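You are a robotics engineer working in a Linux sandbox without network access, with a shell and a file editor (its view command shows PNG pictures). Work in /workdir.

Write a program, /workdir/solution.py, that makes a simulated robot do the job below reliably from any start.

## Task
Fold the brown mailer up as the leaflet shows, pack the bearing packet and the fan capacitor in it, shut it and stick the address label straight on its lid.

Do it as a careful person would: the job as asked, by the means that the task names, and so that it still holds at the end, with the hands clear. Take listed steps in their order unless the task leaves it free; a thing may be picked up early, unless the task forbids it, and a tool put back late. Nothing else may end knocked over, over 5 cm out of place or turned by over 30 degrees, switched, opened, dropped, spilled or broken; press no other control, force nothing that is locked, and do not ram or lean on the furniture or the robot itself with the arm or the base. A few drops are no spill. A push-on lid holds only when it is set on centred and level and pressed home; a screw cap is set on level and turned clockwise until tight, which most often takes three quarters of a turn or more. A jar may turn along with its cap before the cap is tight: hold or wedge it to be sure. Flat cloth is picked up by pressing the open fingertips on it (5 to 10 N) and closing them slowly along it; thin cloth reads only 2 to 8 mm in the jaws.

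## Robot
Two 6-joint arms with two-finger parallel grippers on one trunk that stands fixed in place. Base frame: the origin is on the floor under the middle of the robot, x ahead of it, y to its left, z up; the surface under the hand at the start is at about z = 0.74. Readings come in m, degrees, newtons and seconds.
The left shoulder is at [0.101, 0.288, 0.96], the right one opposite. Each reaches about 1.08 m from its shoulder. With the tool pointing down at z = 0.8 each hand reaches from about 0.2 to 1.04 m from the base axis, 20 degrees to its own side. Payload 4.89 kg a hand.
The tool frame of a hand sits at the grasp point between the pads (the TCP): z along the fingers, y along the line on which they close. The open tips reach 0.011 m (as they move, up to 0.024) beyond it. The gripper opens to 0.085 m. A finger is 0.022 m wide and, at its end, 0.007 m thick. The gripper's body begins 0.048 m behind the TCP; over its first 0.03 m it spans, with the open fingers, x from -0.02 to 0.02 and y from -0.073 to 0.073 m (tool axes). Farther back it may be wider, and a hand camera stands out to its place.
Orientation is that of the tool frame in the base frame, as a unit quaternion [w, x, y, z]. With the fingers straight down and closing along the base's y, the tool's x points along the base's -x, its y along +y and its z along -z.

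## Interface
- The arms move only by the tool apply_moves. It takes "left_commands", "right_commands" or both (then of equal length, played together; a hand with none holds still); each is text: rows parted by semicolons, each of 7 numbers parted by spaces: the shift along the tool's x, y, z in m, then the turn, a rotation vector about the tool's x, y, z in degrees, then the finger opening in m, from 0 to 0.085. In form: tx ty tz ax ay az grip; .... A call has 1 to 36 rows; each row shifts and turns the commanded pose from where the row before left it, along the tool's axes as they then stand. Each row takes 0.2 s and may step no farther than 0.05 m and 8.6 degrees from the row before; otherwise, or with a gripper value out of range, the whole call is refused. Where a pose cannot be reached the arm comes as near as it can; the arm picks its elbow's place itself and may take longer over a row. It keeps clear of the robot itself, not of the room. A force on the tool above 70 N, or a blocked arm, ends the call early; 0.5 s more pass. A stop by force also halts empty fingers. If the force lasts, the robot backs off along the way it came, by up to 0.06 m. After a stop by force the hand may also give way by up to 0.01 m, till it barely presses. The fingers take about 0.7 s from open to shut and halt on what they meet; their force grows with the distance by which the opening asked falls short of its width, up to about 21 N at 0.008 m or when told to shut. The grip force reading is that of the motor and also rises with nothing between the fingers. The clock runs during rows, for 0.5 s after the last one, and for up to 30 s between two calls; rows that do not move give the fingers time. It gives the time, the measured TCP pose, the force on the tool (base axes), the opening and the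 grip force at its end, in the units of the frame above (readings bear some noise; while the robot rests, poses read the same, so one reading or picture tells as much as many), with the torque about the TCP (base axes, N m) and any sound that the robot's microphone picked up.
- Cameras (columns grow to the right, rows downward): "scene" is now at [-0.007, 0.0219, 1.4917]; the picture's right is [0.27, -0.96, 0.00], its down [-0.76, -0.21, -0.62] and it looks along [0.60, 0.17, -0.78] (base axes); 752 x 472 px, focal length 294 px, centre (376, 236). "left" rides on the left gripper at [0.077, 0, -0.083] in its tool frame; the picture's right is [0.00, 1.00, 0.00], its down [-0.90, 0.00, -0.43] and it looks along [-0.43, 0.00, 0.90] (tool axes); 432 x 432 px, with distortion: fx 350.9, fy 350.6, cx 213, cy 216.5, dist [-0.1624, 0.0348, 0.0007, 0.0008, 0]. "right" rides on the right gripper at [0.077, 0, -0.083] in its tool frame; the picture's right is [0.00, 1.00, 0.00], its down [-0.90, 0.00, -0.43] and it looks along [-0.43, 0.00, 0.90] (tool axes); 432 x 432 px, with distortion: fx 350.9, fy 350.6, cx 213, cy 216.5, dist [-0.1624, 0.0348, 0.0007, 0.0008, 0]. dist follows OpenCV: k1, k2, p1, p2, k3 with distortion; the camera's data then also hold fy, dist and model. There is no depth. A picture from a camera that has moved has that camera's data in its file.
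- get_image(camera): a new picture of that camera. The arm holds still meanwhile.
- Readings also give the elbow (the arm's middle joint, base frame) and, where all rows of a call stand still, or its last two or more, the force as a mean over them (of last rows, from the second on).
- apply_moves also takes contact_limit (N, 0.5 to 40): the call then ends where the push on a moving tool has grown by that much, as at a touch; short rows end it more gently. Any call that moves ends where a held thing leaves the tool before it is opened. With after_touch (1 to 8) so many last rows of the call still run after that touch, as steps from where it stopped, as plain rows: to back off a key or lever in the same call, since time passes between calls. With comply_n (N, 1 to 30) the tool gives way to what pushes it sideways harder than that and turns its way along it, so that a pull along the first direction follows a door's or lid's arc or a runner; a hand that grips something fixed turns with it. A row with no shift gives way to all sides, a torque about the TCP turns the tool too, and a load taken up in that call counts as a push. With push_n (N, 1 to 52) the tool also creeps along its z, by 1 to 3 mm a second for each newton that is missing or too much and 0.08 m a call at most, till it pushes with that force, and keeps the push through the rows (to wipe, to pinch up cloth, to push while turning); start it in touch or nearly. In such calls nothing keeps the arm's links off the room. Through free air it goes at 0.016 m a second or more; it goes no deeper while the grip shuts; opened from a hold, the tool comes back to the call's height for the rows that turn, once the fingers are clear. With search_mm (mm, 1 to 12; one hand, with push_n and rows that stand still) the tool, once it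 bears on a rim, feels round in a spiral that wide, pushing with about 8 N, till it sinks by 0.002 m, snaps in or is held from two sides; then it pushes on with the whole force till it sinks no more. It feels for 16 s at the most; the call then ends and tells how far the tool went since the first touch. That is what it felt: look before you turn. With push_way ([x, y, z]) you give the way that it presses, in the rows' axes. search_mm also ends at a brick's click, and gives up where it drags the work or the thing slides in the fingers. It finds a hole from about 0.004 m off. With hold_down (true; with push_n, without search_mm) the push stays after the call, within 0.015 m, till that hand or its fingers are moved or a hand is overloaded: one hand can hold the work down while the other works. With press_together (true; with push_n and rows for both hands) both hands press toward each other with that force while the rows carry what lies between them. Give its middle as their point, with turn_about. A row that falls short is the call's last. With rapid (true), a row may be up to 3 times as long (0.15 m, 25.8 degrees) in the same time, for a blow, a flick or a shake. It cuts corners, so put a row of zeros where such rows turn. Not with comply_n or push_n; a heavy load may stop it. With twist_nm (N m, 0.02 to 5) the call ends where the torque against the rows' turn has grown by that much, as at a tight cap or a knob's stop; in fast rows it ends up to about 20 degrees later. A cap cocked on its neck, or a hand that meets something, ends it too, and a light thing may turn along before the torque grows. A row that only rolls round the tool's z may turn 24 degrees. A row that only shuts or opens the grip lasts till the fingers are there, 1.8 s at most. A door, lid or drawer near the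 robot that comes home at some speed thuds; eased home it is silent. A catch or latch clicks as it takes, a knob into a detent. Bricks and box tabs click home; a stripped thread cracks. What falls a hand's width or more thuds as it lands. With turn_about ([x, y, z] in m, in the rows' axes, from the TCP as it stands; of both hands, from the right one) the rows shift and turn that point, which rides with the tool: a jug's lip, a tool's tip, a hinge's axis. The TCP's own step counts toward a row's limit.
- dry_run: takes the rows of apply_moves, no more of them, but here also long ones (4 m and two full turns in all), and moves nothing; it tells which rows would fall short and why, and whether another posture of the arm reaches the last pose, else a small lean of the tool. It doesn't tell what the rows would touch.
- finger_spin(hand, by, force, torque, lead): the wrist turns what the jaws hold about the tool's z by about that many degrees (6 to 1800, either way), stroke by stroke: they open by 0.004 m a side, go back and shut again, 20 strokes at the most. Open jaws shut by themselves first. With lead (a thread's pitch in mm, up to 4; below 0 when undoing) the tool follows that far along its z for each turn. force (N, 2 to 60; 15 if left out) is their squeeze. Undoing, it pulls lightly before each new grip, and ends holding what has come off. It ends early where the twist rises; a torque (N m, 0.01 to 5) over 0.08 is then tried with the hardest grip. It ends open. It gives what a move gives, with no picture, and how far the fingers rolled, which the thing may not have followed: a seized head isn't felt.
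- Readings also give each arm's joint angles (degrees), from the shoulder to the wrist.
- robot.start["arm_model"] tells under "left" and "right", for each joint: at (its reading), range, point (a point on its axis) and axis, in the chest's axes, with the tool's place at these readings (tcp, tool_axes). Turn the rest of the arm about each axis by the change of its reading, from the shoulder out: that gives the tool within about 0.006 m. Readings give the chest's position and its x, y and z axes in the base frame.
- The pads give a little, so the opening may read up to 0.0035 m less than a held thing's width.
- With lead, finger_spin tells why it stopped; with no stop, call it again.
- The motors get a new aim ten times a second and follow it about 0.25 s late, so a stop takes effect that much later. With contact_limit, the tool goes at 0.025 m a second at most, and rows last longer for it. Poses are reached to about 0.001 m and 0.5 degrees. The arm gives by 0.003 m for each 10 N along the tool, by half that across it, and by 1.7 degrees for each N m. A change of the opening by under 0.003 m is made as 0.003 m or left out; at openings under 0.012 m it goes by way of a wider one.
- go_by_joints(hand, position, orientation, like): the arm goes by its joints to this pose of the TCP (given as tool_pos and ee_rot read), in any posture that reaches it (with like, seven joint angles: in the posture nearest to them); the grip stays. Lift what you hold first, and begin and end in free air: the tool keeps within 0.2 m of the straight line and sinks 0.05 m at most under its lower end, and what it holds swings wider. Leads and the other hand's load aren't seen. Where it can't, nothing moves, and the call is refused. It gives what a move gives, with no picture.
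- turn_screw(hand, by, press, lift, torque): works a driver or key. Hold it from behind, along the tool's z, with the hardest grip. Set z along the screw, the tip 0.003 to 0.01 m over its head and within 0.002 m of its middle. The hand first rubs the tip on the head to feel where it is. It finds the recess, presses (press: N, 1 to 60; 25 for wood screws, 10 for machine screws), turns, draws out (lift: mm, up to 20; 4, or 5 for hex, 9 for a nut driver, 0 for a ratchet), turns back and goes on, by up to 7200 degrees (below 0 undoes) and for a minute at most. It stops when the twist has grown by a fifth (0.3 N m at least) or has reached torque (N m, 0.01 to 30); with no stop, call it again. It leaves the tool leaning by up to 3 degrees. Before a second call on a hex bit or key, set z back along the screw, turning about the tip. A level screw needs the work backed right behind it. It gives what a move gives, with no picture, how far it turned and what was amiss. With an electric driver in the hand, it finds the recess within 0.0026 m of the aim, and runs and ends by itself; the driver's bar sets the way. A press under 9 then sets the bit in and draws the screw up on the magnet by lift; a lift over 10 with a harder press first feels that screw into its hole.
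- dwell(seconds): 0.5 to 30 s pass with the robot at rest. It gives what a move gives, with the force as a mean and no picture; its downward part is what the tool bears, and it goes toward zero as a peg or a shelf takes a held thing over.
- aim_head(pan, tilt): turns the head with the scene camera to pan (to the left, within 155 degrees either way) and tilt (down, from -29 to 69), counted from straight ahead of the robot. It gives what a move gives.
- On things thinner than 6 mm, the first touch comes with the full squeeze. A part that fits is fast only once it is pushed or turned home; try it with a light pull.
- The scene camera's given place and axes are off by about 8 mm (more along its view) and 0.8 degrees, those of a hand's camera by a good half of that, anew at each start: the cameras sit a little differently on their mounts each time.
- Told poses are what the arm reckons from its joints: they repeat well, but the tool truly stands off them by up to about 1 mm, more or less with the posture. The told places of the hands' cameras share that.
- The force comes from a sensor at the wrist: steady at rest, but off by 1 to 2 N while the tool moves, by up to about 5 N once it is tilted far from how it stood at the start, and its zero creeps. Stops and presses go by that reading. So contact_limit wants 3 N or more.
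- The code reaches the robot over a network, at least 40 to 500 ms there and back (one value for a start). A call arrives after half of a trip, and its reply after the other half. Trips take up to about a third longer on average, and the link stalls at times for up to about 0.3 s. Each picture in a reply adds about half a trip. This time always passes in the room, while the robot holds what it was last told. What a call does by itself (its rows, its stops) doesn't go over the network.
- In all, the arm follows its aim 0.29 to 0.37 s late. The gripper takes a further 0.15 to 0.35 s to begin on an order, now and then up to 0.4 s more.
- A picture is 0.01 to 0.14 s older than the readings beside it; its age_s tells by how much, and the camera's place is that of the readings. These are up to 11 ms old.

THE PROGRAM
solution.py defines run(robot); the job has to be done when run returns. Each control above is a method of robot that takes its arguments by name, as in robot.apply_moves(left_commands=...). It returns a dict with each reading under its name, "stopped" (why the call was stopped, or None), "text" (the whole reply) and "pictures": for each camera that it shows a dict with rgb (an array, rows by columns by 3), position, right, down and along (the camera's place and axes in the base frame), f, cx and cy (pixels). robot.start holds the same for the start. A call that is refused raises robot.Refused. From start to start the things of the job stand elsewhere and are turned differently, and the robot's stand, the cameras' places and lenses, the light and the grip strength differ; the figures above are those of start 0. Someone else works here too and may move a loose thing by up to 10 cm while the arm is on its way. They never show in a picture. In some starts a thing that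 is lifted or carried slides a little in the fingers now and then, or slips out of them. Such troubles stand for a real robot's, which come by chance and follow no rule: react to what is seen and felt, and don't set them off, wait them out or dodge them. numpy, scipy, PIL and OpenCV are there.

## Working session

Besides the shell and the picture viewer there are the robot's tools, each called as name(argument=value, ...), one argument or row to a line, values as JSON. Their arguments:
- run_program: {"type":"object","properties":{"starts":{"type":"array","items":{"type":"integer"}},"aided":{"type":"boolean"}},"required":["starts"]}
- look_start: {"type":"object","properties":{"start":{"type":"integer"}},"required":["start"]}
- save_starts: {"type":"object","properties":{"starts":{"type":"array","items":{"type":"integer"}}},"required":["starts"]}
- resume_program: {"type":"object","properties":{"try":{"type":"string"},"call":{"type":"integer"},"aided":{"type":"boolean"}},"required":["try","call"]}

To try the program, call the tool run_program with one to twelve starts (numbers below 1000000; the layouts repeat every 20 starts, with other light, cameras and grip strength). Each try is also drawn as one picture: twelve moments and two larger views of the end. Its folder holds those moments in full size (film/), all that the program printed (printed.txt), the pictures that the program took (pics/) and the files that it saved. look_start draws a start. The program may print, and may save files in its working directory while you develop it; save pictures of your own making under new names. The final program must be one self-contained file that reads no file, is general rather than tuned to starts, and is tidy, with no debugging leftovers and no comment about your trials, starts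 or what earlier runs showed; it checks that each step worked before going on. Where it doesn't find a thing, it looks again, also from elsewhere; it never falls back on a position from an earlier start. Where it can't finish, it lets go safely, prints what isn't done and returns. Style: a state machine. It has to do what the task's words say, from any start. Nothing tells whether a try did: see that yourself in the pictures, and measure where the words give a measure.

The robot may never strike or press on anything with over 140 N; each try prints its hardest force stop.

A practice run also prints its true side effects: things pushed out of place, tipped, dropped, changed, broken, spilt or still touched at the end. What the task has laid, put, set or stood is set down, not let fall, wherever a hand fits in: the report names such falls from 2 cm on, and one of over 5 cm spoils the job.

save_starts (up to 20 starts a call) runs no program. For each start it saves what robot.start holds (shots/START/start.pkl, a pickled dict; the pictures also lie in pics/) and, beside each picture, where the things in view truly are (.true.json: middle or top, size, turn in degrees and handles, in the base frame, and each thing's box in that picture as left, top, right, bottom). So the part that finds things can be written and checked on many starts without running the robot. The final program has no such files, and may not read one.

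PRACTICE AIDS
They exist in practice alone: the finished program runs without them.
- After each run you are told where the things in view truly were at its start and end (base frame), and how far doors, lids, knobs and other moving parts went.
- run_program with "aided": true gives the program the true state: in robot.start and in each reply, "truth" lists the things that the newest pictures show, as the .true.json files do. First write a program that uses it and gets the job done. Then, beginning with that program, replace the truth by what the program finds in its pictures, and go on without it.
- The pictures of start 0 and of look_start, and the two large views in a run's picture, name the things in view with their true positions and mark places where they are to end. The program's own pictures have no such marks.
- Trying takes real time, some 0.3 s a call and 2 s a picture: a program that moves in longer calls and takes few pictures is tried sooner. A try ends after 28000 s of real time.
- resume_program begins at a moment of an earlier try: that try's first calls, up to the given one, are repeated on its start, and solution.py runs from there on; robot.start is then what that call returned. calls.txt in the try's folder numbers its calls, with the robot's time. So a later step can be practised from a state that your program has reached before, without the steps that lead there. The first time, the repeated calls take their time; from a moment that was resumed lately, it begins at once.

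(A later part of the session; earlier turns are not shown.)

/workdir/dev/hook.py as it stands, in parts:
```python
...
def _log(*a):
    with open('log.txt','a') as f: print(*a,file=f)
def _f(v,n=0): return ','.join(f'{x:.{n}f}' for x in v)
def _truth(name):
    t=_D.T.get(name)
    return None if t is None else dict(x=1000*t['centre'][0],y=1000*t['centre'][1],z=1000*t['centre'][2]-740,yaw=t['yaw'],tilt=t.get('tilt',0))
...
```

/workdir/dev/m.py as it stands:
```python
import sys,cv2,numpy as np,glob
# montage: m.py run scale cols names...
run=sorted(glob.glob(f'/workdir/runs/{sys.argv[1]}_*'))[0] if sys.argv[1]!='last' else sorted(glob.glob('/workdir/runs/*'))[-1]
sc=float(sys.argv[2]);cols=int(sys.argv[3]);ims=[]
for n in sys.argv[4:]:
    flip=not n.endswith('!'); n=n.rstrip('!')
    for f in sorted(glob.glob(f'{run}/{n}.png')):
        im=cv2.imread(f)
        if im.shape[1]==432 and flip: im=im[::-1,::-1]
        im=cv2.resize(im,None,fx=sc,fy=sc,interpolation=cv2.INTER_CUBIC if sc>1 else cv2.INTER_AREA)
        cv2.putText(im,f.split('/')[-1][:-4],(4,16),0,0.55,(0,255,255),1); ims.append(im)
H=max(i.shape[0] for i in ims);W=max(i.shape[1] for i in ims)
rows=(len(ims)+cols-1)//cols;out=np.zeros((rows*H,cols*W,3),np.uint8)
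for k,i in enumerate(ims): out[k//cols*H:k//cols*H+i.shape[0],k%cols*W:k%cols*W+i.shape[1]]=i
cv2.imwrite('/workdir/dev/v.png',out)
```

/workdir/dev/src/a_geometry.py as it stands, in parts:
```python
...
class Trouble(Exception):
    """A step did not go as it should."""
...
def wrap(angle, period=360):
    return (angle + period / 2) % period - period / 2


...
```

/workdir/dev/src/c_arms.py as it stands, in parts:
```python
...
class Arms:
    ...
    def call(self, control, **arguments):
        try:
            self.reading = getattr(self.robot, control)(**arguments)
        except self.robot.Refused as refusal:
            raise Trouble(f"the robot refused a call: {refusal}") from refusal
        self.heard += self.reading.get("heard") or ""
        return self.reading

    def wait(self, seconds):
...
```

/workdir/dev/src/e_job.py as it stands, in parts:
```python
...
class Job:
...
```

run_program(
  starts=[1,2,4,5,6,9,12,14,16,17],
  aided=true,
)

```text
start 1: the program crashed; ended at 3 s after 2 calls; force stops 0; side effects: none; picture: runs/037_start1/film.png
truly, at the start (base frame, m): brown mailer middle [0.728, 0.023, 0.741], turned 26.0 degrees; bearing packet middle [0.544, 0.485, 0.749], turned 132.0 degrees; brown mailer inside top [0.727, 0.027, 0.743], turned 26.0 degrees; fan capacitor middle [0.737, 0.407, 0.749], turned -172.0 degrees; address label middle [0.585, -0.279, 0.81], turned -124.0 degrees; brown mailer left front ear middle [0.659, -0.113, 0.741], turned to -0.0 degrees (shut 90.0, open 0.0); brown mailer tuck flap middle [0.608, 0.267, 0.741], turned to -0.0 degrees (shut 90.0, open 0.0); brown mailer left wall top middle [0.581, -0.05, 0.741], turned to 0.0 degrees (shut 90.0, open 0.0); brown mailer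 left outer wall middle [0.612, -0.034, 0.741], turned to 0.0 degrees (shut 90.0, open 0.0); brown mailer left inner wall middle [0.55, -0.065, 0.741], turned to 0.0 degrees (shut 90.0, open 0.0); label feeder middle [0.63, -0.31, 0.792], turned -124.0 degrees; brown mailer front wall middle [0.77, -0.06, 0.741], turned to 0.0 degrees (shut 90.0, open 0.0); brown mailer left back ear middle [0.578, 0.051, 0.741], turned to 0.0 degrees (shut 90.0, open 0.0); brown mailer lid middle [0.647, 0.189, 0.741], turned to -0.0 degrees (shut 90.0, open 0.0); brown mailer right lid wing middle [0.745, 0.239, 0.741], turned to 0.0 degrees (shut 90.0, open 0.0); brown mailer back wall middle [0.687, 0.107, 0.741], turned to -0.0 degrees (shut 90.0, open 0.0)
truly, at the end (base frame, m): brown mailer middle [0.728, 0.023, 0.741], turned 26.0 degrees; bearing packet middle [0.544, 0.485, 0.749], turned 132.0 degrees; brown mailer inside top [0.727, 0.027, 0.743], turned 26.0 degrees; fan capacitor middle [0.737, 0.407, 0.749], turned -172.0 degrees; address label middle [0.585, -0.279, 0.81], turned -124.0 degrees; label feeder middle [0.63, -0.31, 0.792], turned -124.0 degrees; brown mailer tuck flap middle [0.608, 0.267, 0.741], turned to -0.0 degrees (shut 90.0, open 0.0)
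truly, parts that move: brown mailer left front ear turns from 90 (shut) to 0 (open) degrees: -0 at the start, -0 to -0 on the way, -0 at the end; brown mailer tuck flap turns from 90 (shut) to 0 (open) degrees: -0 at the start, -0 to -0 on the way, -0 at the end; brown mailer left wall top turns from 90 (shut) to 0 (open) degrees: 0 at the start, 0 to 0 on the way, 0 at the end; brown mailer left outer wall turns from 90 (shut) to 0 (open) degrees: 0 at the start, 0 to 0 on the way, 0 at the end; brown mailer left inner wall turns from 90 (shut) to 0 (open) degrees: 0 at the start, 0 to 0 on the way, 0 at the end; brown mailer front wall turns from 90 (shut) to 0 (open) degrees: 0 at the start, 0 to 0 on the way, 0 at the end; brown mailer left back ear turns from 90 (shut) to 0 (open) degrees: 0 at the start, 0 to 0 on the way, 0 at the end; brown mailer lid turns from 90 (shut) to 0 (open) degrees: -0 at the start, -0 to -0 on the way, -0 at the end
Traceback (most recent call last):
  File "solution.py", line 561, in run
    Job(robot).survey()
    ~~~~~~~~~~~~~~~~~^^
  File "solution.py", line 547, in survey
    views = self.look("scene")
  File "solution.py", line 539, in look
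    return [View(self.arms.call("get_image", camera=camera)["pictures"][camera], self.mounts[camera])
                 ~~~~~~~~~~~~~~^^^^^^^^^^^^^^^^^^^^^^^^^^^^
  File "solution.py", line 582, in _call
    o=f"#{_D.n} [{r['clock']:.0f}] {st[-1].name}:{st[-1].lineno}"
                  ~^^^^^^^^^
KeyError: 'clock'

start 2: the program crashed; ended at 3 s after 2 calls; force stops 0; side effects: none; picture: runs/037_start2/film.png
truly, at the start (base frame, m): brown mailer middle [0.589, 0.108, 0.741], turned 167.0 degrees; bearing packet middle [0.444, 0.358, 0.749], turned 59.0 degrees; brown mailer inside top [0.588, 0.104, 0.743], turned 167.0 degrees; fan capacitor middle [0.431, 0.257, 0.749], turned -53.0 degrees; address label middle [0.721, -0.198, 0.81], turned -126.0 degrees; brown mailer tuck flap middle [0.529, -0.158, 0.741], turned to -0.0 degrees (shut 90.0, open 0.0); brown mailer left lid wing middle [0.656, -0.098, 0.741], turned to 0.0 degrees (shut 90.0, open 0.0); brown mailer lid middle [0.548, -0.072, 0.741], turned to -0.0 degrees (shut 90.0, open 0.0); label feeder middle [0.765, -0.23, 0.792], turned -126.0 degrees; brown mailer left back ear middle [0.688, -0.009, 0.741], turned to 0.0 degrees (shut 90.0, open 0.0); brown mailer back wall middle [0.568, 0.017, 0.741], turned to -0.0 degrees (shut 90.0, open 0.0); brown mailer right lid wing middle [0.44, -0.049, 0.741], turned to 0.0 degrees (shut 90.0, open 0.0); brown mailer right front ear middle [0.49, 0.224, 0.741], turned to -0.0 degrees (shut 90.0, open 0.0); brown mailer front wall middle [0.609, 0.198, 0.741], turned to 0.0 degrees (shut 90.0, open 0.0); brown mailer right back ear middle [0.449, 0.045, 0.741], turned to 0.0 degrees (shut 90.0, open 0.0); brown mailer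 left outer wall middle [0.716, 0.079, 0.741], turned to 0.0 degrees (shut 90.0, open 0.0)
truly, at the end (base frame, m): brown mailer middle [0.589, 0.108, 0.741], turned 167.0 degrees; bearing packet middle [0.444, 0.358, 0.749], turned 59.0 degrees; brown mailer inside top [0.588, 0.104, 0.743], turned 167.0 degrees; fan capacitor middle [0.431, 0.257, 0.749], turned -53.0 degrees; address label middle [0.721, -0.198, 0.81], turned -126.0 degrees; brown mailer right front ear middle [0.49, 0.224, 0.741], turned to -0.0 degrees (shut 90.0, open 0.0)
truly, parts that move: brown mailer tuck flap turns from 90 (shut) to 0 (open) degrees: -0 at the start, -0 to -0 on the way, -0 at the end; brown mailer left lid wing turns from 90 (shut) to 0 (open) degrees: 0 at the start, 0 to 0 on the way, 0 at the end; brown mailer lid turns from 90 (shut) to 0 (open) degrees: -0 at the start, -0 to -0 on the way, -0 at the end; brown mailer left back ear turns from 90 (shut) to 0 (open) degrees: 0 at the start, 0 to 0 on the way, 0 at the end; brown mailer back wall turns from 90 (shut) to 0 (open) degrees: -0 at the start, -0 to -0 on the way, -0 at the end; brown mailer right lid wing turns from 90 (shut) to 0 (open) degrees: 0 at the start, 0 to 0 on the way, 0 at the end; brown mailer right front ear turns from 90 (shut) to 0 (open) degrees: -0 at the start, -0 to -0 on the way, -0 at the end; brown mailer front wall turns from 90 (shut) to 0 (open) degrees: 0 at the start, 0 to 0 on the way, 0 at the end
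Traceback (most recent call last):
  File "solution.py", line 561, in run
    Job(robot).survey()
    ~~~~~~~~~~~~~~~~~^^
  File "solution.py", line 547, in survey
    views = self.look("scene")
  File "solution.py", line 539, in look
    return [View(self.arms.call("get_image", camera=camera)["pictures"][camera], self.mounts[camera])
                 ~~~~~~~~~~~~~~^^^^^^^^^^^^^^^^^^^^^^^^^^^^
  File "solution.py", line 582, in _call
    o=f"#{_D.n} [{r['clock']:.0f}] {st[-1].name}:{st[-1].lineno}"
                  ~^^^^^^^^^
KeyError: 'clock'

start 4: the program crashed; ended at 4 s after 2 calls; force stops 0; side effects: none; picture: runs/037_start4/film.png
truly, at the start (base frame, m): brown mailer middle [0.741, 0.093, 0.741], turned -165.0 degrees; bearing packet middle [0.665, 0.408, 0.749], turned -1.0 degrees; brown mailer inside top [0.742, 0.089, 0.743], turned -165.0 degrees; fan capacitor middle [0.781, 0.328, 0.749], turned 121.0 degrees; address label middle [0.806, -0.261, 0.81], turned -127.0 degrees; brown mailer right lid wing middle [0.683, -0.115, 0.741], turned to 0.0 degrees (shut 90.0, open 0.0); brown mailer right back ear middle [0.647, -0.028, 0.741], turned to 0.0 degrees (shut 90.0, open 0.0); brown mailer right inner wall middle [0.548, 0.041, 0.741], turned to -0.0 degrees (shut 90.0, open 0.0); brown mailer right wall top middle [0.581, 0.05, 0.741], turned to 0.0 degrees (shut 90.0, open 0.0); brown mailer lid middle [0.789, -0.085, 0.741], turned to -0.0 degrees (shut 90.0, open 0.0); brown mailer right outer wall middle [0.615, 0.059, 0.741], turned to -0.0 degrees (shut 90.0, open 0.0); brown mailer tuck flap middle [0.812, -0.17, 0.741], turned to -0.0 degrees (shut 90.0, open 0.0); brown mailer back wall middle [0.765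, 0.003, 0.741], turned to -0.0 degrees (shut 90.0, open 0.0); label feeder middle [0.85, -0.294, 0.792], turned -127.0 degrees; brown mailer right front ear middle [0.598, 0.149, 0.741], turned to -0.0 degrees (shut 90.0, open 0.0); brown mailer left lid wing middle [0.896, -0.057, 0.741], turned to 0.0 degrees (shut 90.0, open 0.0)
truly, at the end (base frame, m): brown mailer middle [0.741, 0.093, 0.741], turned -165.0 degrees; bearing packet middle [0.665, 0.408, 0.749], turned -1.0 degrees; brown mailer inside top [0.742, 0.089, 0.743], turned -165.0 degrees; fan capacitor middle [0.781, 0.328, 0.749], turned 121.0 degrees; address label middle [0.806, -0.261, 0.81], turned -127.0 degrees
truly, parts that move: brown mailer right lid wing turns from 90 (shut) to 0 (open) degrees: 0 at the start, 0 to 0 on the way, 0 at the end; brown mailer right back ear turns from 90 (shut) to 0 (open) degrees: 0 at the start, 0 to 0 on the way, 0 at the end; brown mailer right inner wall turns from 90 (shut) to 0 (open) degrees: -0 at the start, -0 to -0 on the way, -0 at the end; brown mailer right wall top turns from 90 (shut) to 0 (open) degrees: 0 at the start, 0 to 0 on the way, 0 at the end; brown mailer lid turns from 90 (shut) to 0 (open) degrees: -0 at the start, -0 to -0 on the way, -0 at the end; brown mailer right outer wall turns from 90 (shut) to 0 (open) degrees: -0 at the start, -0 to -0 on the way, -0 at the end; brown mailer tuck flap turns from 90 (shut) to 0 (open) degrees: -0 at the start, -0 to -0 on the way, -0 at the end; brown mailer back wall turns from 90 (shut) to 0 (open) degrees: -0 at the start, -0 to -0 on the way, -0 at the end
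Traceback (most recent call last):
  File "solution.py", line 561, in run
    Job(robot).survey()
    ~~~~~~~~~~~~~~~~~^^
  File "solution.py", line 547, in survey
    views = self.look("scene")
  File "solution.py", line 539, in look
    return [View(self.arms.call("get_image", camera=camera)["pictures"][camera], self.mounts[camera])
                 ~~~~~~~~~~~~~~^^^^^^^^^^^^^^^^^^^^^^^^^^^^
  File "solution.py", line 582, in _call
    o=f"#{_D.n} [{r['clock']:.0f}] {st[-1].name}:{st[-1].lineno}"
                  ~^^^^^^^^^
KeyError: 'clock'

start 5: the program crashed; ended at 3 s after 2 calls; force stops 0; side effects: none; picture: runs/037_start5/film.png
truly, at the start (base frame, m): brown mailer middle [0.65, 0.256, 0.741], turned -100.0 degrees; bearing packet middle [0.669, 0.552, 0.749], turned -132.0 degrees; brown mailer inside top [0.654, 0.256, 0.743], turned -100.0 degrees; fan capacitor middle [0.881, 0.46, 0.749], turned 125.0 degrees; address label middle [0.792, -0.137, 0.81], turned -97.0 degrees; brown mailer right inner wall middle [0.615, 0.06, 0.741], turned to 0.0 degrees (shut 90.0, open 0.0); brown mailer right wall top middle [0.621, 0.094, 0.741], turned to 0.0 degrees (shut 90.0, open 0.0); brown mailer right outer wall middle [0.627, 0.128, 0.741], turned to 0.0 degrees (shut 90.0, open 0.0); brown mailer right front ear middle [0.538, 0.152, 0.741], turned to -0.0 degrees (shut 90.0, open 0.0); brown mailer left front ear middle [0.581, 0.393, 0.741], turned to -0.0 degrees (shut 90.0, open 0.0); brown mailer left inner wall middle [0.685, 0.452, 0.741], turned to 0.0 degrees (shut 90.0, open 0.0); brown mailer right back ear middle [0.719, 0.12, 0.741], turned to 0.0 degrees (shut 90.0, open 0.0); brown mailer left wall top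 middle [0.679, 0.419, 0.741], turned to 0.0 degrees (shut 90.0, open 0.0); brown mailer left outer wall middle [0.672, 0.384, 0.741], turned to 0.0 degrees (shut 90.0, open 0.0); label feeder middle [0.847, -0.144, 0.792], turned -97.0 degrees; brown mailer front wall middle [0.558, 0.273, 0.741], turned to 0.0 degrees (shut 90.0, open 0.0)
truly, at the end (base frame, m): brown mailer middle [0.65, 0.256, 0.741], turned -100.0 degrees; bearing packet middle [0.669, 0.552, 0.749], turned -132.0 degrees; brown mailer inside top [0.654, 0.256, 0.743], turned -100.0 degrees; fan capacitor middle [0.881, 0.46, 0.749], turned 125.0 degrees; address label middle [0.792, -0.137, 0.81], turned -97.0 degrees; brown mailer left front ear middle [0.581, 0.393, 0.741], turned to -0.0 degrees (shut 90.0, open 0.0); brown mailer left inner wall middle [0.685, 0.452, 0.741], turned to 0.0 degrees (shut 90.0, open 0.0); brown mailer left wall top middle [0.679, 0.419, 0.741], turned to 0.0 degrees (shut 90.0, open 0.0); brown mailer left outer wall middle [0.672, 0.384, 0.741], turned to 0.0 degrees (shut 90.0, open 0.0); brown mailer front wall middle [0.558, 0.273, 0.741], turned to 0.0 degrees (shut 90.0, open 0.0); brown mailer left back ear middle [0.761, 0.361, 0.741], turned to 0.0 degrees (shut 90.0, open 0.0)
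truly, parts that move: brown mailer right inner wall turns from 90 (shut) to 0 (open) degrees: 0 at the start, 0 to 0 on the way, 0 at the end; brown mailer right wall top turns from 90 (shut) to 0 (open) degrees: 0 at the start, 0 to 0 on the way, 0 at the end; brown mailer right outer wall turns from 90 (shut) to 0 (open) degrees: 0 at the start, 0 to 0 on the way, 0 at the end; brown mailer right front ear turns from 90 (shut) to 0 (open) degrees: -0 at the start, -0 to -0 on the way, -0 at the end; brown mailer left front ear turns from 90 (shut) to 0 (open) degrees: -0 at the start, -0 to -0 on the way, -0 at the end; brown mailer left inner wall turns from 90 (shut) to 0 (open) degrees: 0 at the start, 0 to 0 on the way, 0 at the end; brown mailer right back ear turns from 90 (shut) to 0 (open) degrees: 0 at the start, 0 to 0 on the way, 0 at the end; brown mailer left wall top turns from 90 (shut) to 0 (open) degrees: 0 at the start, 0 to 0 on the way, 0 at the end
Traceback (most recent call last):
  File "solution.py", line 561, in run
    Job(robot).survey()
    ~~~~~~~~~~~~~~~~~^^
  File "solution.py", line 547, in survey
    views = self.look("scene")
  File "solution.py", line 539, in look
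    return [View(self.arms.call("get_image", camera=camera)["pictures"][camera], self.mounts[camera])
                 ~~~~~~~~~~~~~~^^^^^^^^^^^^^^^^^^^^^^^^^^^^
  File "solution.py", line 582, in _call
    o=f"#{_D.n} [{r['clock']:.0f}] {st[-1].name}:{st[-1].lineno}"
                  ~^^^^^^^^^
KeyError: 'clock'

start 6: the program crashed; ended at 3 s after 2 calls; force stops 0; side effects: none; picture: runs/037_start6/film.png
truly, at the start (base frame, m): brown mailer middle [0.563, 0.084, 0.741], turned -29.0 degrees; bearing packet middle [0.451, 0.319, 0.749], turned -131.0 degrees; brown mailer inside top [0.565, 0.088, 0.743], turned -29.0 degrees; fan capacitor middle [0.552, 0.485, 0.749], turned 167.0 degrees; address label middle [0.51, -0.286, 0.81], turned -82.0 degrees; label feeder middle [0.565, -0.278, 0.792], turned -82.0 degrees; brown mailer right front ear middle [0.626, -0.055, 0.741], turned to -0.0 degrees (shut 90.0, open 0.0); brown mailer right wall top middle [0.707, 0.004, 0.741], turned to 0.0 degrees (shut 90.0, open 0.0); brown mailer right inner wall middle [0.737, -0.013, 0.741], turned to 0.0 degrees (shut 90.0, open 0.0); brown mailer right outer wall middle [0.677, 0.021, 0.741], turned to 0.0 degrees (shut 90.0, open 0.0); brown mailer front wall middle [0.518, 0.003, 0.741], turned to 0.0 degrees (shut 90.0, open 0.0); brown mailer right back ear middle [0.715, 0.105, 0.741], turned to 0.0 degrees (shut 90.0, open 0.0); brown mailer left lid wing middle [0.557, 0.3, 0.741], turned to 0.0 degrees (shut 90.0, open 0.0); brown mailer tuck flap middle [0.695, 0.322, 0.741], turned to -0.0 degrees (shut 90.0, open 0.0); brown mailer left front ear middle [0.412, 0.063, 0.741], turned to -0.0 degrees (shut 90.0, open 0.0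); brown mailer lid middle [0.653, 0.245, 0.741], turned to -0.0 degrees (shut 90.0, open 0.0)
truly, at the end (base frame, m): brown mailer middle [0.563, 0.084, 0.741], turned -29.0 degrees; bearing packet middle [0.451, 0.319, 0.749], turned -131.0 degrees; brown mailer inside top [0.565, 0.088, 0.743], turned -29.0 degrees; fan capacitor middle [0.552, 0.485, 0.749], turned 167.0 degrees; address label middle [0.51, -0.286, 0.81], turned -82.0 degrees; label feeder middle [0.565, -0.278, 0.792], turned -82.0 degrees; brown mailer left lid wing middle [0.557, 0.3, 0.741], turned to 0.0 degrees (shut 90.0, open 0.0); brown mailer tuck flap middle [0.695, 0.322, 0.741], turned to -0.0 degrees (shut 90.0, open 0.0); brown mailer left back ear middle [0.501, 0.224, 0.741], turned to 0.0 degrees (shut 90.0, open 0.0); brown mailer lid middle [0.653, 0.245, 0.741], turned to -0.0 degrees (shut 90.0, open 0.0)
truly, parts that move: brown mailer right front ear turns from 90 (shut) to 0 (open) degrees: -0 at the start, -0 to -0 on the way, -0 at the end; brown mailer right wall top turns from 90 (shut) to 0 (open) degrees: 0 at the start, 0 to 0 on the way, 0 at the end; brown mailer right inner wall turns from 90 (shut) to 0 (open) degrees: 0 at the start, 0 to 0 on the way, 0 at the end; brown mailer right outer wall turns from 90 (shut) to 0 (open) degrees: 0 at the start, 0 to 0 on the way, 0 at the end; brown mailer front wall turns from 90 (shut) to 0 (open) degrees: 0 at the start, 0 to 0 on the way, 0 at the end; brown mailer right back ear turns from 90 (shut) to 0 (open) degrees: 0 at the start, 0 to 0 on the way, 0 at the end; brown mailer left lid wing turns from 90 (shut) to 0 (open) degrees: 0 at the start, 0 to 0 on the way, 0 at the end; brown mailer tuck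 flap turns from 90 (shut) to 0 (open) degrees: -0 at the start, -0 to -0 on the way, -0 at the end
Traceback (most recent call last):
  File "solution.py", line 561, in run
    Job(robot).survey()
    ~~~~~~~~~~~~~~~~~^^
  File "solution.py", line 547, in survey
    views = self.look("scene")
  File "solution.py", line 539, in look
    return [View(self.arms.call("get_image", camera=camera)["pictures"][camera], self.mounts[camera])
                 ~~~~~~~~~~~~~~^^^^^^^^^^^^^^^^^^^^^^^^^^^^
  File "solution.py", line 582, in _call
    o=f"#{_D.n} [{r['clock']:.0f}] {st[-1].name}:{st[-1].lineno}"
                  ~^^^^^^^^^
KeyError: 'clock'

start 9: the program crashed; ended at 3 s after 2 calls; force stops 0; side effects: none; picture: runs/037_start9/film.png
truly, at the start (base frame, m): brown mailer middle [0.722, -0.057, 0.741], turned -56.0 degrees; bearing packet middle [0.668, 0.227, 0.749], turned 20.0 degrees; brown mailer inside top [0.725, -0.055, 0.743], turned -56.0 degrees; fan capacitor middle [0.869, 0.235, 0.749], turned -149.0 degrees; address label middle [0.711, -0.475, 0.81], turned -80.0 degrees; brown mailer right front ear middle [0.715, -0.21, 0.741], turned to -0.0 degrees (shut 90.0, open 0.0); label feeder middle [0.766, -0.466, 0.792], turned -80.0 degrees; brown mailer left inner wall middle [0.61, 0.108, 0.741], turned to 0.0 degrees (shut 90.0, open 0.0); brown mailer left wall top middle [0.63, 0.08, 0.741], turned to 0.0 degrees (shut 90.0, open 0.0); brown mailer right inner wall middle [0.833, -0.222, 0.741], turned to 0.0 degrees (shut 90.0, open 0.0); brown mailer right wall top middle [0.814, -0.193, 0.741], turned to 0.0 degrees (shut 90.0, open 0.0); brown mailer left outer wall middle [0.649, 0.051, 0.741], turned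 to 0.0 degrees (shut 90.0, open 0.0); brown mailer right outer wall middle [0.795, -0.164, 0.741], turned to 0.0 degrees (shut 90.0, open 0.0); brown mailer front wall middle [0.645, -0.109, 0.741], turned to 0.0 degrees (shut 90.0, open 0.0); brown mailer left front ear middle [0.577, -0.007, 0.741], turned to -0.0 degrees (shut 90.0, open 0.0); brown mailer left back ear middle [0.729, 0.096, 0.741], turned to 0.0 degrees (shut 90.0, open 0.0)
truly, at the end (base frame, m): brown mailer middle [0.722, -0.057, 0.741], turned -56.0 degrees; bearing packet middle [0.668, 0.227, 0.749], turned 20.0 degrees; brown mailer inside top [0.725, -0.055, 0.743], turned -56.0 degrees; fan capacitor middle [0.869, 0.235, 0.749], turned -149.0 degrees; address label middle [0.711, -0.475, 0.81], turned -80.0 degrees; label feeder middle [0.766, -0.466, 0.792], turned -80.0 degrees
truly, parts that move: brown mailer right front ear turns from 90 (shut) to 0 (open) degrees: -0 at the start, -0 to -0 on the way, -0 at the end; brown mailer left inner wall turns from 90 (shut) to 0 (open) degrees: 0 at the start, 0 to 0 on the way, 0 at the end; brown mailer left wall top turns from 90 (shut) to 0 (open) degrees: 0 at the start, 0 to 0 on the way, 0 at the end; brown mailer right inner wall turns from 90 (shut) to 0 (open) degrees: 0 at the start, 0 to 0 on the way, 0 at the end; brown mailer right wall top turns from 90 (shut) to 0 (open) degrees: 0 at the start, 0 to 0 on the way, 0 at the end; brown mailer left outer wall turns from 90 (shut) to 0 (open) degrees: 0 at the start, 0 to 0 on the way, 0 at the end; brown mailer right outer wall turns from 90 (shut) to 0 (open) degrees: 0 at the start, 0 to 0 on the way, 0 at the end; brown mailer front wall turns from 90 (shut) to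 0 (open) degrees: 0 at the start, 0 to 0 on the way, 0 at the end
Traceback (most recent call last):
  File "solution.py", line 561, in run
    Job(robot).survey()
    ~~~~~~~~~~~~~~~~~^^
  File "solution.py", line 547, in survey
    views = self.look("scene")
  File "solution.py", line 539, in look
    return [View(self.arms.call("get_image", camera=camera)["pictures"][camera], self.mounts[camera])
                 ~~~~~~~~~~~~~~^^^^^^^^^^^^^^^^^^^^^^^^^^^^
  File "solution.py", line 582, in _call
    o=f"#{_D.n} [{r['clock']:.0f}] {st[-1].name}:{st[-1].lineno}"
                  ~^^^^^^^^^
KeyError: 'clock'

start 12: the program crashed; ended at 3 s after 2 calls; force stops 0; side effects: none; picture: runs/037_start12/film.png
truly, at the start (base frame, m): brown mailer middle [0.654, 0.074, 0.741], turned 127.0 degrees; bearing packet middle [0.764, 0.315, 0.749], turned 51.0 degrees; brown mailer inside top [0.651, 0.072, 0.743], turned 127.0 degrees; fan capacitor middle [0.621, 0.412, 0.749], turned -149.0 degrees; address label middle [0.601, -0.286, 0.81], turned -82.0 degrees; brown mailer right front ear middle [0.655, 0.227, 0.741], turned to -0.0 degrees (shut 90.0, open 0.0); brown mailer right inner wall middle [0.535, 0.234, 0.741], turned to 0.0 degrees (shut 90.0, open 0.0); brown mailer right wall top middle [0.556, 0.206, 0.741], turned to 0.0 degrees (shut 90.0, open 0.0); brown mailer right outer wall middle [0.577, 0.178, 0.741], turned to 0.0 degrees (shut 90.0, open 0.0); brown mailer left lid wing middle [0.571, -0.125, 0.741], turned to 0.0 degrees (shut 90.0, open 0.0); brown mailer lid middle [0.506, -0.036, 0.741], turned to -0.0 degrees (shut 90.0, open 0.0); brown mailer left back ear middle [0.654, -0.079, 0.741], turned to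 0.0 degrees (shut 90.0, open 0.0); brown mailer back wall middle [0.579, 0.018, 0.741], turned to -0.0 degrees (shut 90.0, open 0.0); brown mailer tuck flap middle [0.436, -0.089, 0.741], turned to -0.0 degrees (shut 90.0, open 0.0); label feeder middle [0.656, -0.278, 0.792], turned -82.0 degrees; brown mailer front wall middle [0.729, 0.129, 0.741], turned to 0.0 degrees (shut 90.0, open 0.0)
truly, at the end (base frame, m): brown mailer middle [0.654, 0.074, 0.741], turned 127.0 degrees; bearing packet middle [0.764, 0.315, 0.749], turned 51.0 degrees; brown mailer inside top [0.651, 0.072, 0.743], turned 127.0 degrees; fan capacitor middle [0.621, 0.412, 0.749], turned -149.0 degrees; address label middle [0.601, -0.286, 0.81], turned -82.0 degrees; label feeder middle [0.656, -0.278, 0.792], turned -82.0 degrees; brown mailer right inner wall middle [0.535, 0.234, 0.741], turned to 0.0 degrees (shut 90.0, open 0.0); brown mailer right wall top middle [0.556, 0.206, 0.741], turned to 0.0 degrees (shut 90.0, open 0.0)
truly, parts that move: brown mailer right front ear turns from 90 (shut) to 0 (open) degrees: -0 at the start, -0 to -0 on the way, -0 at the end; brown mailer right inner wall turns from 90 (shut) to 0 (open) degrees: 0 at the start, 0 to 0 on the way, 0 at the end; brown mailer right wall top turns from 90 (shut) to 0 (open) degrees: 0 at the start, 0 to 0 on the way, 0 at the end; brown mailer right outer wall turns from 90 (shut) to 0 (open) degrees: 0 at the start, 0 to 0 on the way, 0 at the end; brown mailer left lid wing turns from 90 (shut) to 0 (open) degrees: 0 at the start, 0 to 0 on the way, 0 at the end; brown mailer lid turns from 90 (shut) to 0 (open) degrees: -0 at the start, -0 to -0 on the way, -0 at the end; brown mailer left back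 ear turns from 90 (shut) to 0 (open) degrees: 0 at the start, 0 to 0 on the way, 0 at the end; brown mailer back wall turns from 90 (shut) to 0 (open) degrees: -0 at the start, -0 to -0 on the way, -0 at the end
Traceback (most recent call last):
  File "solution.py", line 561, in run
    Job(robot).survey()
    ~~~~~~~~~~~~~~~~~^^
  File "solution.py", line 547, in survey
    views = self.look("scene")
  File "solution.py", line 539, in look
    return [View(self.arms.call("get_image", camera=camera)["pictures"][camera], self.mounts[camera])
                 ~~~~~~~~~~~~~~^^^^^^^^^^^^^^^^^^^^^^^^^^^^
  File "solution.py", line 582, in _call
    o=f"#{_D.n} [{r['clock']:.0f}] {st[-1].name}:{st[-1].lineno}"
                  ~^^^^^^^^^
KeyError: 'clock'

start 14: the program crashed; ended at 2 s after 2 calls; force stops 0; side effects: none; picture: runs/037_start14/film.png
truly, at the start (base frame, m): brown mailer middle [0.699, -0.147, 0.741], turned 73.0 degrees; bearing packet middle [0.567, 0.123, 0.749], turned 88.0 degrees; brown mailer inside top [0.696, -0.146, 0.743], turned 73.0 degrees; fan capacitor middle [0.724, 0.217, 0.749], turned -34.0 degrees; address label middle [0.809, -0.424, 0.81], turned -83.0 degrees; brown mailer right lid wing middle [0.554, 0.012, 0.741], turned to 0.0 degrees (shut 90.0, open 0.0); brown mailer right back ear middle [0.647, -0.004, 0.741], turned to 0.0 degrees (shut 90.0, open 0.0); brown mailer right inner wall middle [0.757, 0.043, 0.741], turned to 0.0 degrees (shut 90.0, open 0.0); brown mailer left inner wall middle [0.642, -0.338, 0.741], turned to 0.0 degrees (shut 90.0, open 0.0); brown mailer left wall top middle [0.652, -0.305, 0.741], turned to 0.0 degrees (shut 90.0, open 0.0); brown mailer right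 wall top middle [0.747, 0.011, 0.741], turned to 0.0 degrees (shut 90.0, open 0.0); brown mailer left outer wall middle [0.662, -0.272, 0.741], turned to 0.0 degrees (shut 90.0, open 0.0); brown mailer left back ear middle [0.576, -0.238, 0.741], turned to 0.0 degrees (shut 90.0, open 0.0); brown mailer right outer wall middle [0.737, -0.023, 0.741], turned to 0.0 degrees (shut 90.0, open 0.0); brown mailer left front ear middle [0.752, -0.291, 0.741], turned to -0.0 degrees (shut 90.0, open 0.0); brown mailer left lid wing middle [0.49, -0.199, 0.741], turned to 0.0 degrees (shut 90.0, open 0.0)
truly, at the end (base frame, m): brown mailer middle [0.699, -0.147, 0.741], turned 73.0 degrees; bearing packet middle [0.567, 0.123, 0.749], turned 88.0 degrees; brown mailer inside top [0.696, -0.146, 0.743], turned 73.0 degrees; fan capacitor middle [0.724, 0.217, 0.749], turned -34.0 degrees; address label middle [0.809, -0.424, 0.81], turned -83.0 degrees; brown mailer left inner wall middle [0.642, -0.338, 0.741], turned to 0.0 degrees (shut 90.0, open 0.0); brown mailer left wall top middle [0.652, -0.305, 0.741], turned to 0.0 degrees (shut 90.0, open 0.0); brown mailer left back ear middle [0.576, -0.238, 0.741], turned to 0.0 degrees (shut 90.0, open 0.0); brown mailer left outer wall middle [0.662, -0.272, 0.741], turned to 0.0 degrees (shut 90.0, open 0.0); brown mailer left lid wing middle [0.49, -0.199, 0.741], turned to 0.0 degrees (shut 90.0, open 0.0)
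truly, parts that move: brown mailer right lid wing turns from 90 (shut) to 0 (open) degrees: 0 at the start, 0 to 0 on the way, 0 at the end; brown mailer right back ear turns from 90 (shut) to 0 (open) degrees: 0 at the start, 0 to 0 on the way, 0 at the end; brown mailer right inner wall turns from 90 (shut) to 0 (open) degrees: 0 at the start, 0 to 0 on the way, 0 at the end; brown mailer left inner wall turns from 90 (shut) to 0 (open) degrees: 0 at the start, 0 to 0 on the way, 0 at the end; brown mailer left wall top turns from 90 (shut) to 0 (open) degrees: 0 at the start, 0 to 0 on the way, 0 at the end; brown mailer right wall top turns from 90 (shut) to 0 (open) degrees: 0 at the start, 0 to 0 on the way, 0 at the end; brown mailer left outer wall turns from 90 (shut) to 0 (open) degrees: 0 at the start, 0 to 0 on the way, 0 at the end; brown mailer left back ear turns from 90 (shut) to 0 (open) degrees: 0 at the start, 0 to 0 on the way, 0 at the end
Traceback (most recent call last):
  File "solution.py", line 561, in run
    Job(robot).survey()
    ~~~~~~~~~~~~~~~~~^^
  File "solution.py", line 547, in survey
    views = self.look("scene")
  File "solution.py", line 539, in look
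    return [View(self.arms.call("get_image", camera=camera)["pictures"][camera], self.mounts[camera])
                 ~~~~~~~~~~~~~~^^^^^^^^^^^^^^^^^^^^^^^^^^^^
  File "solution.py", line 582, in _call
    o=f"#{_D.n} [{r['clock']:.0f}] {st[-1].name}:{st[-1].lineno}"
                  ~^^^^^^^^^
KeyError: 'clock'

start 16: the program crashed; ended at 2 s after 2 calls; force stops 0; side effects: none; picture: runs/037_start16/film.png
truly, at the start (base frame, m): brown mailer middle [0.718, -0.102, 0.741], turned -97.0 degrees; bearing packet middle [0.605, 0.19, 0.749], turned -152.0 degrees; brown mailer inside top [0.722, -0.102, 0.743], turned -97.0 degrees; fan capacitor middle [0.733, 0.326, 0.749], turned 32.0 degrees; address label middle [0.766, -0.416, 0.81], turned -67.0 degrees; brown mailer right front ear middle [0.613, -0.213, 0.741], turned to -0.0 degrees (shut 90.0, open 0.0); brown mailer right wall top middle [0.699, -0.265, 0.741], turned to 0.0 degrees (shut 90.0, open 0.0); brown mailer right outer wall middle [0.703, -0.231, 0.741], turned to 0.0 degrees (shut 90.0, open 0.0); brown mailer right inner wall middle [0.695, -0.299, 0.741], turned to 0.0 degrees (shut 90.0, open 0.0); brown mailer front wall middle [0.626, -0.091, 0.741], turned to 0.0 degrees (shut 90.0, open 0.0); brown mailer left front ear middle [0.641, 0.031, 0.741], turned to -0.0 degrees (shut 90.0, open 0.0); brown mailer left inner wall middle [0.741, 0.096, 0.741], turned to 0.0 degrees (shut 90.0, open 0.0); brown mailer left wall top middle [0.737, 0.062, 0.741], turned to 0.0 degrees (shut 90.0, open 0.0); brown mailer left outer wall middle [0.733, 0.028, 0.741], turned to 0.0 degrees (shut 90.0, open 0.0); brown mailer right back ear middle [0.795, -0.234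, 0.741], turned to 0.0 degrees (shut 90.0, open 0.0); label feeder middle [0.816, -0.395, 0.792], turned -67.0 degrees
truly, at the end (base frame, m): brown mailer middle [0.718, -0.102, 0.741], turned -97.0 degrees; bearing packet middle [0.605, 0.19, 0.749], turned -152.0 degrees; brown mailer inside top [0.722, -0.102, 0.743], turned -97.0 degrees; fan capacitor middle [0.733, 0.326, 0.749], turned 32.0 degrees; address label middle [0.766, -0.416, 0.81], turned -67.0 degrees; brown mailer right inner wall middle [0.695, -0.299, 0.741], turned to 0.0 degrees (shut 90.0, open 0.0); brown mailer right front ear middle [0.613, -0.213, 0.741], turned to -0.0 degrees (shut 90.0, open 0.0); brown mailer right wall top middle [0.699, -0.265, 0.741], turned to 0.0 degrees (shut 90.0, open 0.0)
truly, parts that move: brown mailer right front ear turns from 90 (shut) to 0 (open) degrees: -0 at the start, -0 to -0 on the way, -0 at the end; brown mailer right wall top turns from 90 (shut) to 0 (open) degrees: 0 at the start, 0 to 0 on the way, 0 at the end; brown mailer right outer wall turns from 90 (shut) to 0 (open) degrees: 0 at the start, 0 to 0 on the way, 0 at the end; brown mailer right inner wall turns from 90 (shut) to 0 (open) degrees: 0 at the start, 0 to 0 on the way, 0 at the end; brown mailer front wall turns from 90 (shut) to 0 (open) degrees: 0 at the start, 0 to 0 on the way, 0 at the end; brown mailer left front ear turns from 90 (shut) to 0 (open) degrees: -0 at the start, -0 to -0 on the way, -0 at the end; brown mailer left inner wall turns from 90 (shut) to 0 (open) degrees: 0 at the start, 0 to 0 on the way, 0 at the end; brown mailer left wall top turns from 90 (shut) to 0 (open) degrees: 0 at the start, 0 to 0 on the way, 0 at the end
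Traceback (most recent call last):
  File "solution.py", line 561, in run
    Job(robot).survey()
    ~~~~~~~~~~~~~~~~~^^
  File "solution.py", line 547, in survey
    views = self.look("scene")
  File "solution.py", line 539, in look
    return [View(self.arms.call("get_image", camera=camera)["pictures"][camera], self.mounts[camera])
                 ~~~~~~~~~~~~~~^^^^^^^^^^^^^^^^^^^^^^^^^^^^
  File "solution.py", line 582, in _call
    o=f"#{_D.n} [{r['clock']:.0f}] {st[-1].name}:{st[-1].lineno}"
                  ~^^^^^^^^^
KeyError: 'clock'

start 17: the program crashed; ended at 3 s after 2 calls; force stops 0; side effects: none; picture: runs/037_start17/film.png
truly, at the start (base frame, m): brown mailer middle [0.611, 0.143, 0.741], turned -161.0 degrees; bearing packet middle [0.751, 0.313, 0.749], turned -2.0 degrees; brown mailer inside top [0.612, 0.139, 0.743], turned -161.0 degrees; fan capacitor middle [0.623, 0.372, 0.749], turned 75.0 degrees; address label middle [0.72, -0.216, 0.81], turned -121.0 degrees; brown mailer right lid wing middle [0.568, -0.069, 0.741], turned to 0.0 degrees (shut 90.0, open 0.0); brown mailer right back ear middle [0.526, 0.016, 0.741], turned to 0.0 degrees (shut 90.0, open 0.0); brown mailer lid middle [0.672, -0.031, 0.741], turned to -0.0 degrees (shut 90.0, open 0.0); brown mailer tuck flap middle [0.701, -0.114, 0.741], turned to -0.0 degrees (shut 90.0, open 0.0); brown mailer back wall middle [0.642, 0.055, 0.741], turned to -0.0 degrees (shut 90.0, open 0.0); brown mailer front wall middle [0.58, 0.23, 0.741], turned to 0.0 degrees (shut 90.0, open 0.0); brown mailer right outer wall middle [0.488, 0.1, 0.741], turned to 0.0 degrees (shut 90.0, open 0.0); brown mailer right wall top middle [0.455, 0.088,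 0.741], turned to 0.0 degrees (shut 90.0, open 0.0); brown mailer right inner wall middle [0.423, 0.077, 0.741], turned to 0.0 degrees (shut 90.0, open 0.0); label feeder middle [0.767, -0.244, 0.792], turned -121.0 degrees; brown mailer left front ear middle [0.695, 0.27, 0.741], turned to -0.0 degrees (shut 90.0, open 0.0)
truly, at the end (base frame, m): brown mailer middle [0.611, 0.143, 0.741], turned -161.0 degrees; bearing packet middle [0.751, 0.313, 0.749], turned -2.0 degrees; brown mailer inside top [0.612, 0.139, 0.743], turned -161.0 degrees; fan capacitor middle [0.623, 0.372, 0.749], turned 75.0 degrees; address label middle [0.72, -0.216, 0.81], turned -121.0 degrees; brown mailer front wall middle [0.58, 0.23, 0.741], turned to 0.0 degrees (shut 90.0, open 0.0); brown mailer left front ear middle [0.695, 0.27, 0.741], turned to -0.0 degrees (shut 90.0, open 0.0); brown mailer right front ear middle [0.465, 0.189, 0.741], turned to -0.0 degrees (shut 90.0, open 0.0)
truly, parts that move: brown mailer right lid wing turns from 90 (shut) to 0 (open) degrees: 0 at the start, 0 to 0 on the way, 0 at the end; brown mailer right back ear turns from 90 (shut) to 0 (open) degrees: 0 at the start, 0 to 0 on the way, 0 at the end; brown mailer lid turns from 90 (shut) to 0 (open) degrees: -0 at the start, -0 to -0 on the way, -0 at the end; brown mailer tuck flap turns from 90 (shut) to 0 (open) degrees: -0 at the start, -0 to -0 on the way, -0 at the end; brown mailer back wall turns from 90 (shut) to 0 (open) degrees: -0 at the start, -0 to -0 on the way, -0 at the end; brown mailer front wall turns from 90 (shut) to 0 (open) degrees: 0 at the start, 0 to 0 on the way, 0 at the end; brown mailer right outer wall turns from 90 (shut) to 0 (open) degrees: 0 at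 the start, 0 to 0 on the way, 0 at the end; brown mailer right wall top turns from 90 (shut) to 0 (open) degrees: 0 at the start, 0 to 0 on the way, 0 at the end
Traceback (most recent call last):
  File "solution.py", line 561, in run
    Job(robot).survey()
    ~~~~~~~~~~~~~~~~~^^
  File "solution.py", line 547, in survey
    views = self.look("scene")
  File "solution.py", line 539, in look
    return [View(self.arms.call("get_image", camera=camera)["pictures"][camera], self.mounts[camera])
                 ~~~~~~~~~~~~~~^^^^^^^^^^^^^^^^^^^^^^^^^^^^
  File "solution.py", line 582, in _call
    o=f"#{_D.n} [{r['clock']:.0f}] {st[-1].name}:{st[-1].lineno}"
                  ~^^^^^^^^^
KeyError: 'clock'
```

```bash
cd /workdir; python3 - <<'E'
p='dev/src/c_arms.py';s=open(p).read()
s=s.replace('''            self.reading = getattr(self.robot, control)(**arguments)
        except self.robot.Refused as refusal:
            raise Trouble(f"the robot refused a call: {refusal}") from refusal
        self.heard += self.reading.get("heard") or ""
        return self.reading
''','''            reply = getattr(self.robot, control)(**arguments)
        except self.robot.Refused as refusal:
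            raise Trouble(f"the robot refused a call: {refusal}") from refusal
        self.reading = {**self.reading, **reply}
        self.heard += reply.get("heard") or ""
        return reply
''')
open(p,'w').write(s)
p='dev/hook.py';s=open(p).read()
s=s.replace("[{r['clock']:.0f}]","[{self.reading['clock']:.0f}]")
s+='''
_survey0=Job.survey
def _err(st):
    t=_truth('brown mailer')
    return '' if t is None else 'err '+_f((st['x']-t['x'],st['y']-t['y'],wrap(st['yaw']-t['yaw']-90)),1)
def _survey(self):
    r=_survey0(self);_log('SURVEY',_err(self.mailer),*[f'{k}:{_f(v,1)}' for k,v in self.mounts.items()]);return r
Job.survey=_survey
'''
open(p,'w').write(s)
E
dev/mk; cat > dev/l <<'E'
#!/bin/bash
# l [grep] [run-glob]: logs of the last run (all its starts)
R=${2:-$(ls /workdir/runs | tail -1 | cut -d_ -f1)}
for d in $(ls -d /workdir/runs/${R}*); do echo "== $(basename $d)"; grep -E "${1:-.}" $d/log.txt | grep -v " pic "; done
E
```

```text
(no output)
```

run_program(
  starts=[2],
  aided=true,
)

```text
start 2: the program ran to its end; ended at 15 s after 11 calls; force stops 0; side effects: none; picture: runs/038_start2/film.png
truly, at the start (base frame, m): brown mailer middle [0.589, 0.108, 0.741], turned 167.0 degrees; bearing packet middle [0.444, 0.358, 0.749], turned 59.0 degrees; brown mailer inside top [0.588, 0.104, 0.743], turned 167.0 degrees; fan capacitor middle [0.431, 0.257, 0.749], turned -53.0 degrees; address label middle [0.721, -0.198, 0.81], turned -126.0 degrees; brown mailer tuck flap middle [0.529, -0.158, 0.741], turned to -0.0 degrees (shut 90.0, open 0.0); brown mailer left lid wing middle [0.656, -0.098, 0.741], turned to 0.0 degrees (shut 90.0, open 0.0); brown mailer lid middle [0.548, -0.072, 0.741], turned to -0.0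 degrees (shut 90.0, open 0.0); label feeder middle [0.765, -0.23, 0.792], turned -126.0 degrees; brown mailer left back ear middle [0.688, -0.009, 0.741], turned to 0.0 degrees (shut 90.0, open 0.0); brown mailer back wall middle [0.568, 0.017, 0.741], turned to -0.0 degrees (shut 90.0, open 0.0); brown mailer right lid wing middle [0.44, -0.049, 0.741], turned to 0.0 degrees (shut 90.0, open 0.0); brown mailer right front ear middle [0.49, 0.224, 0.741], turned to -0.0 degrees (shut 90.0, open 0.0); brown mailer front wall middle [0.609, 0.198, 0.741], turned to 0.0 degrees (shut 90.0, open 0.0); brown mailer right back ear middle [0.449, 0.045, 0.741], turned to 0.0 degrees (shut 90.0, open 0.0); brown mailer left outer wall middle [0.716, 0.079, 0.741], turned to 0.0 degrees (shut 90.0, open 0.0)
truly, at the end (base frame, m): brown mailer middle [0.589, 0.108, 0.741], turned 167.0 degrees; bearing packet middle [0.444, 0.358, 0.749], turned 59.0 degrees; brown mailer inside top [0.588, 0.104, 0.743], turned 167.0 degrees; fan capacitor middle [0.431, 0.257, 0.749], turned -53.0 degrees; address label middle [0.721, -0.198, 0.81], turned -126.0 degrees; brown mailer lid middle [0.548, -0.072, 0.741], turned to -0.0 degrees (shut 90.0, open 0.0); brown mailer right outer wall middle [0.462, 0.136, 0.741], turned to 0.0 degrees (shut 90.0, open 0.0); brown mailer right front ear middle [0.49, 0.224, 0.741], turned to -0.0 degrees (shut 90.0, open 0.0); brown mailer right lid wing middle [0.44, -0.049, 0.741], turned to 0.0 degrees (shut 90.0, open 0.0); brown mailer right wall top middle [0.428, 0.144, 0.741], turned to 0.0 degrees (shut 90.0, open 0.0); brown mailer tuck flap middle [0.529, -0.158, 0.741], turned to -0.0 degrees (shut 90.0, open 0.0); brown mailer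 front wall middle [0.609, 0.198, 0.741], turned to 0.0 degrees (shut 90.0, open 0.0); brown mailer right inner wall middle [0.395, 0.151, 0.741], turned to 0.0 degrees (shut 90.0, open 0.0); brown mailer back wall middle [0.568, 0.017, 0.741], turned to -0.0 degrees (shut 90.0, open 0.0); brown mailer right back ear middle [0.449, 0.045, 0.741], turned to 0.0 degrees (shut 90.0, open 0.0); brown mailer left lid wing middle [0.656, -0.098, 0.741], turned to 0.0 degrees (shut 90.0, open 0.0)
truly, parts that move: brown mailer tuck flap turns from 90 (shut) to 0 (open) degrees: -0 at the start, -0 to -0 on the way, -0 at the end; brown mailer left lid wing turns from 90 (shut) to 0 (open) degrees: 0 at the start, 0 to 0 on the way, 0 at the end; brown mailer lid turns from 90 (shut) to 0 (open) degrees: -0 at the start, -0 to -0 on the way, -0 at the end; brown mailer left back ear turns from 90 (shut) to 0 (open) degrees: 0 at the start, 0 to 0 on the way, 0 at the end; brown mailer back wall turns from 90 (shut) to 0 (open) degrees: -0 at the start, -0 to -0 on the way, -0 at the end; brown mailer right lid wing turns from 90 (shut) to 0 (open) degrees: 0 at the start, 0 to 0 on the way, 0 at the end; brown mailer right front ear turns from 90 (shut) to 0 (open) degrees: -0 at the start, -0 to -0 on the way, -0 at the end; brown mailer front wall turns from 90 (shut) to 0 (open) degrees: 0 at the start, 0 to 0 on the way, 0 at the end
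```

```bash
cd /workdir; dev/l; python3 dev/m.py last 0.8 4 'p0*'
```

```text
== 038_start2
#1 [3] stand_aside:544 l:479.5,519.9,289.9 F=0,-1,-0 w=85.0 r:480.3,-519.9,289.3 F=-0,0,0 w=85.0 | mailer@589,108,1,167,0 packet@444,358,9,59,0 capacitor@431,257,9,-53,0 feeder@765,-230,52,-126,0 label@721,-198,70,-126,0
#3 [7] survey:553 l:542.7,221.8,263.5 F=-0,1,-0 w=85.0 r:541.2,-129.1,262.7 F=0,-1,-0 w=85.0
#6 [10] survey:553 l:512.1,176.8,212.1 F=-0,-0,0 w=85.0 r:512.0,-83.4,212.2 F=0,-0,1 w=85.0
#9 [15] survey:553 l:505.9,167.9,341.0 F=0,-0,-0 w=85.0 r:505.3,-76.3,340.9 F=0,-0,-0 w=85.0
SURVEY err -0.1,-0.6,0.1 scene:-2.0,-1.6,1.0,0.4,-0.3,-0.4,0.4 left:-2.4,-9.4,-2.9,-0.2,0.5,0.3,0.7 right:4.4,0.3,0.7,-0.8,0.1,0.2,0.8
```

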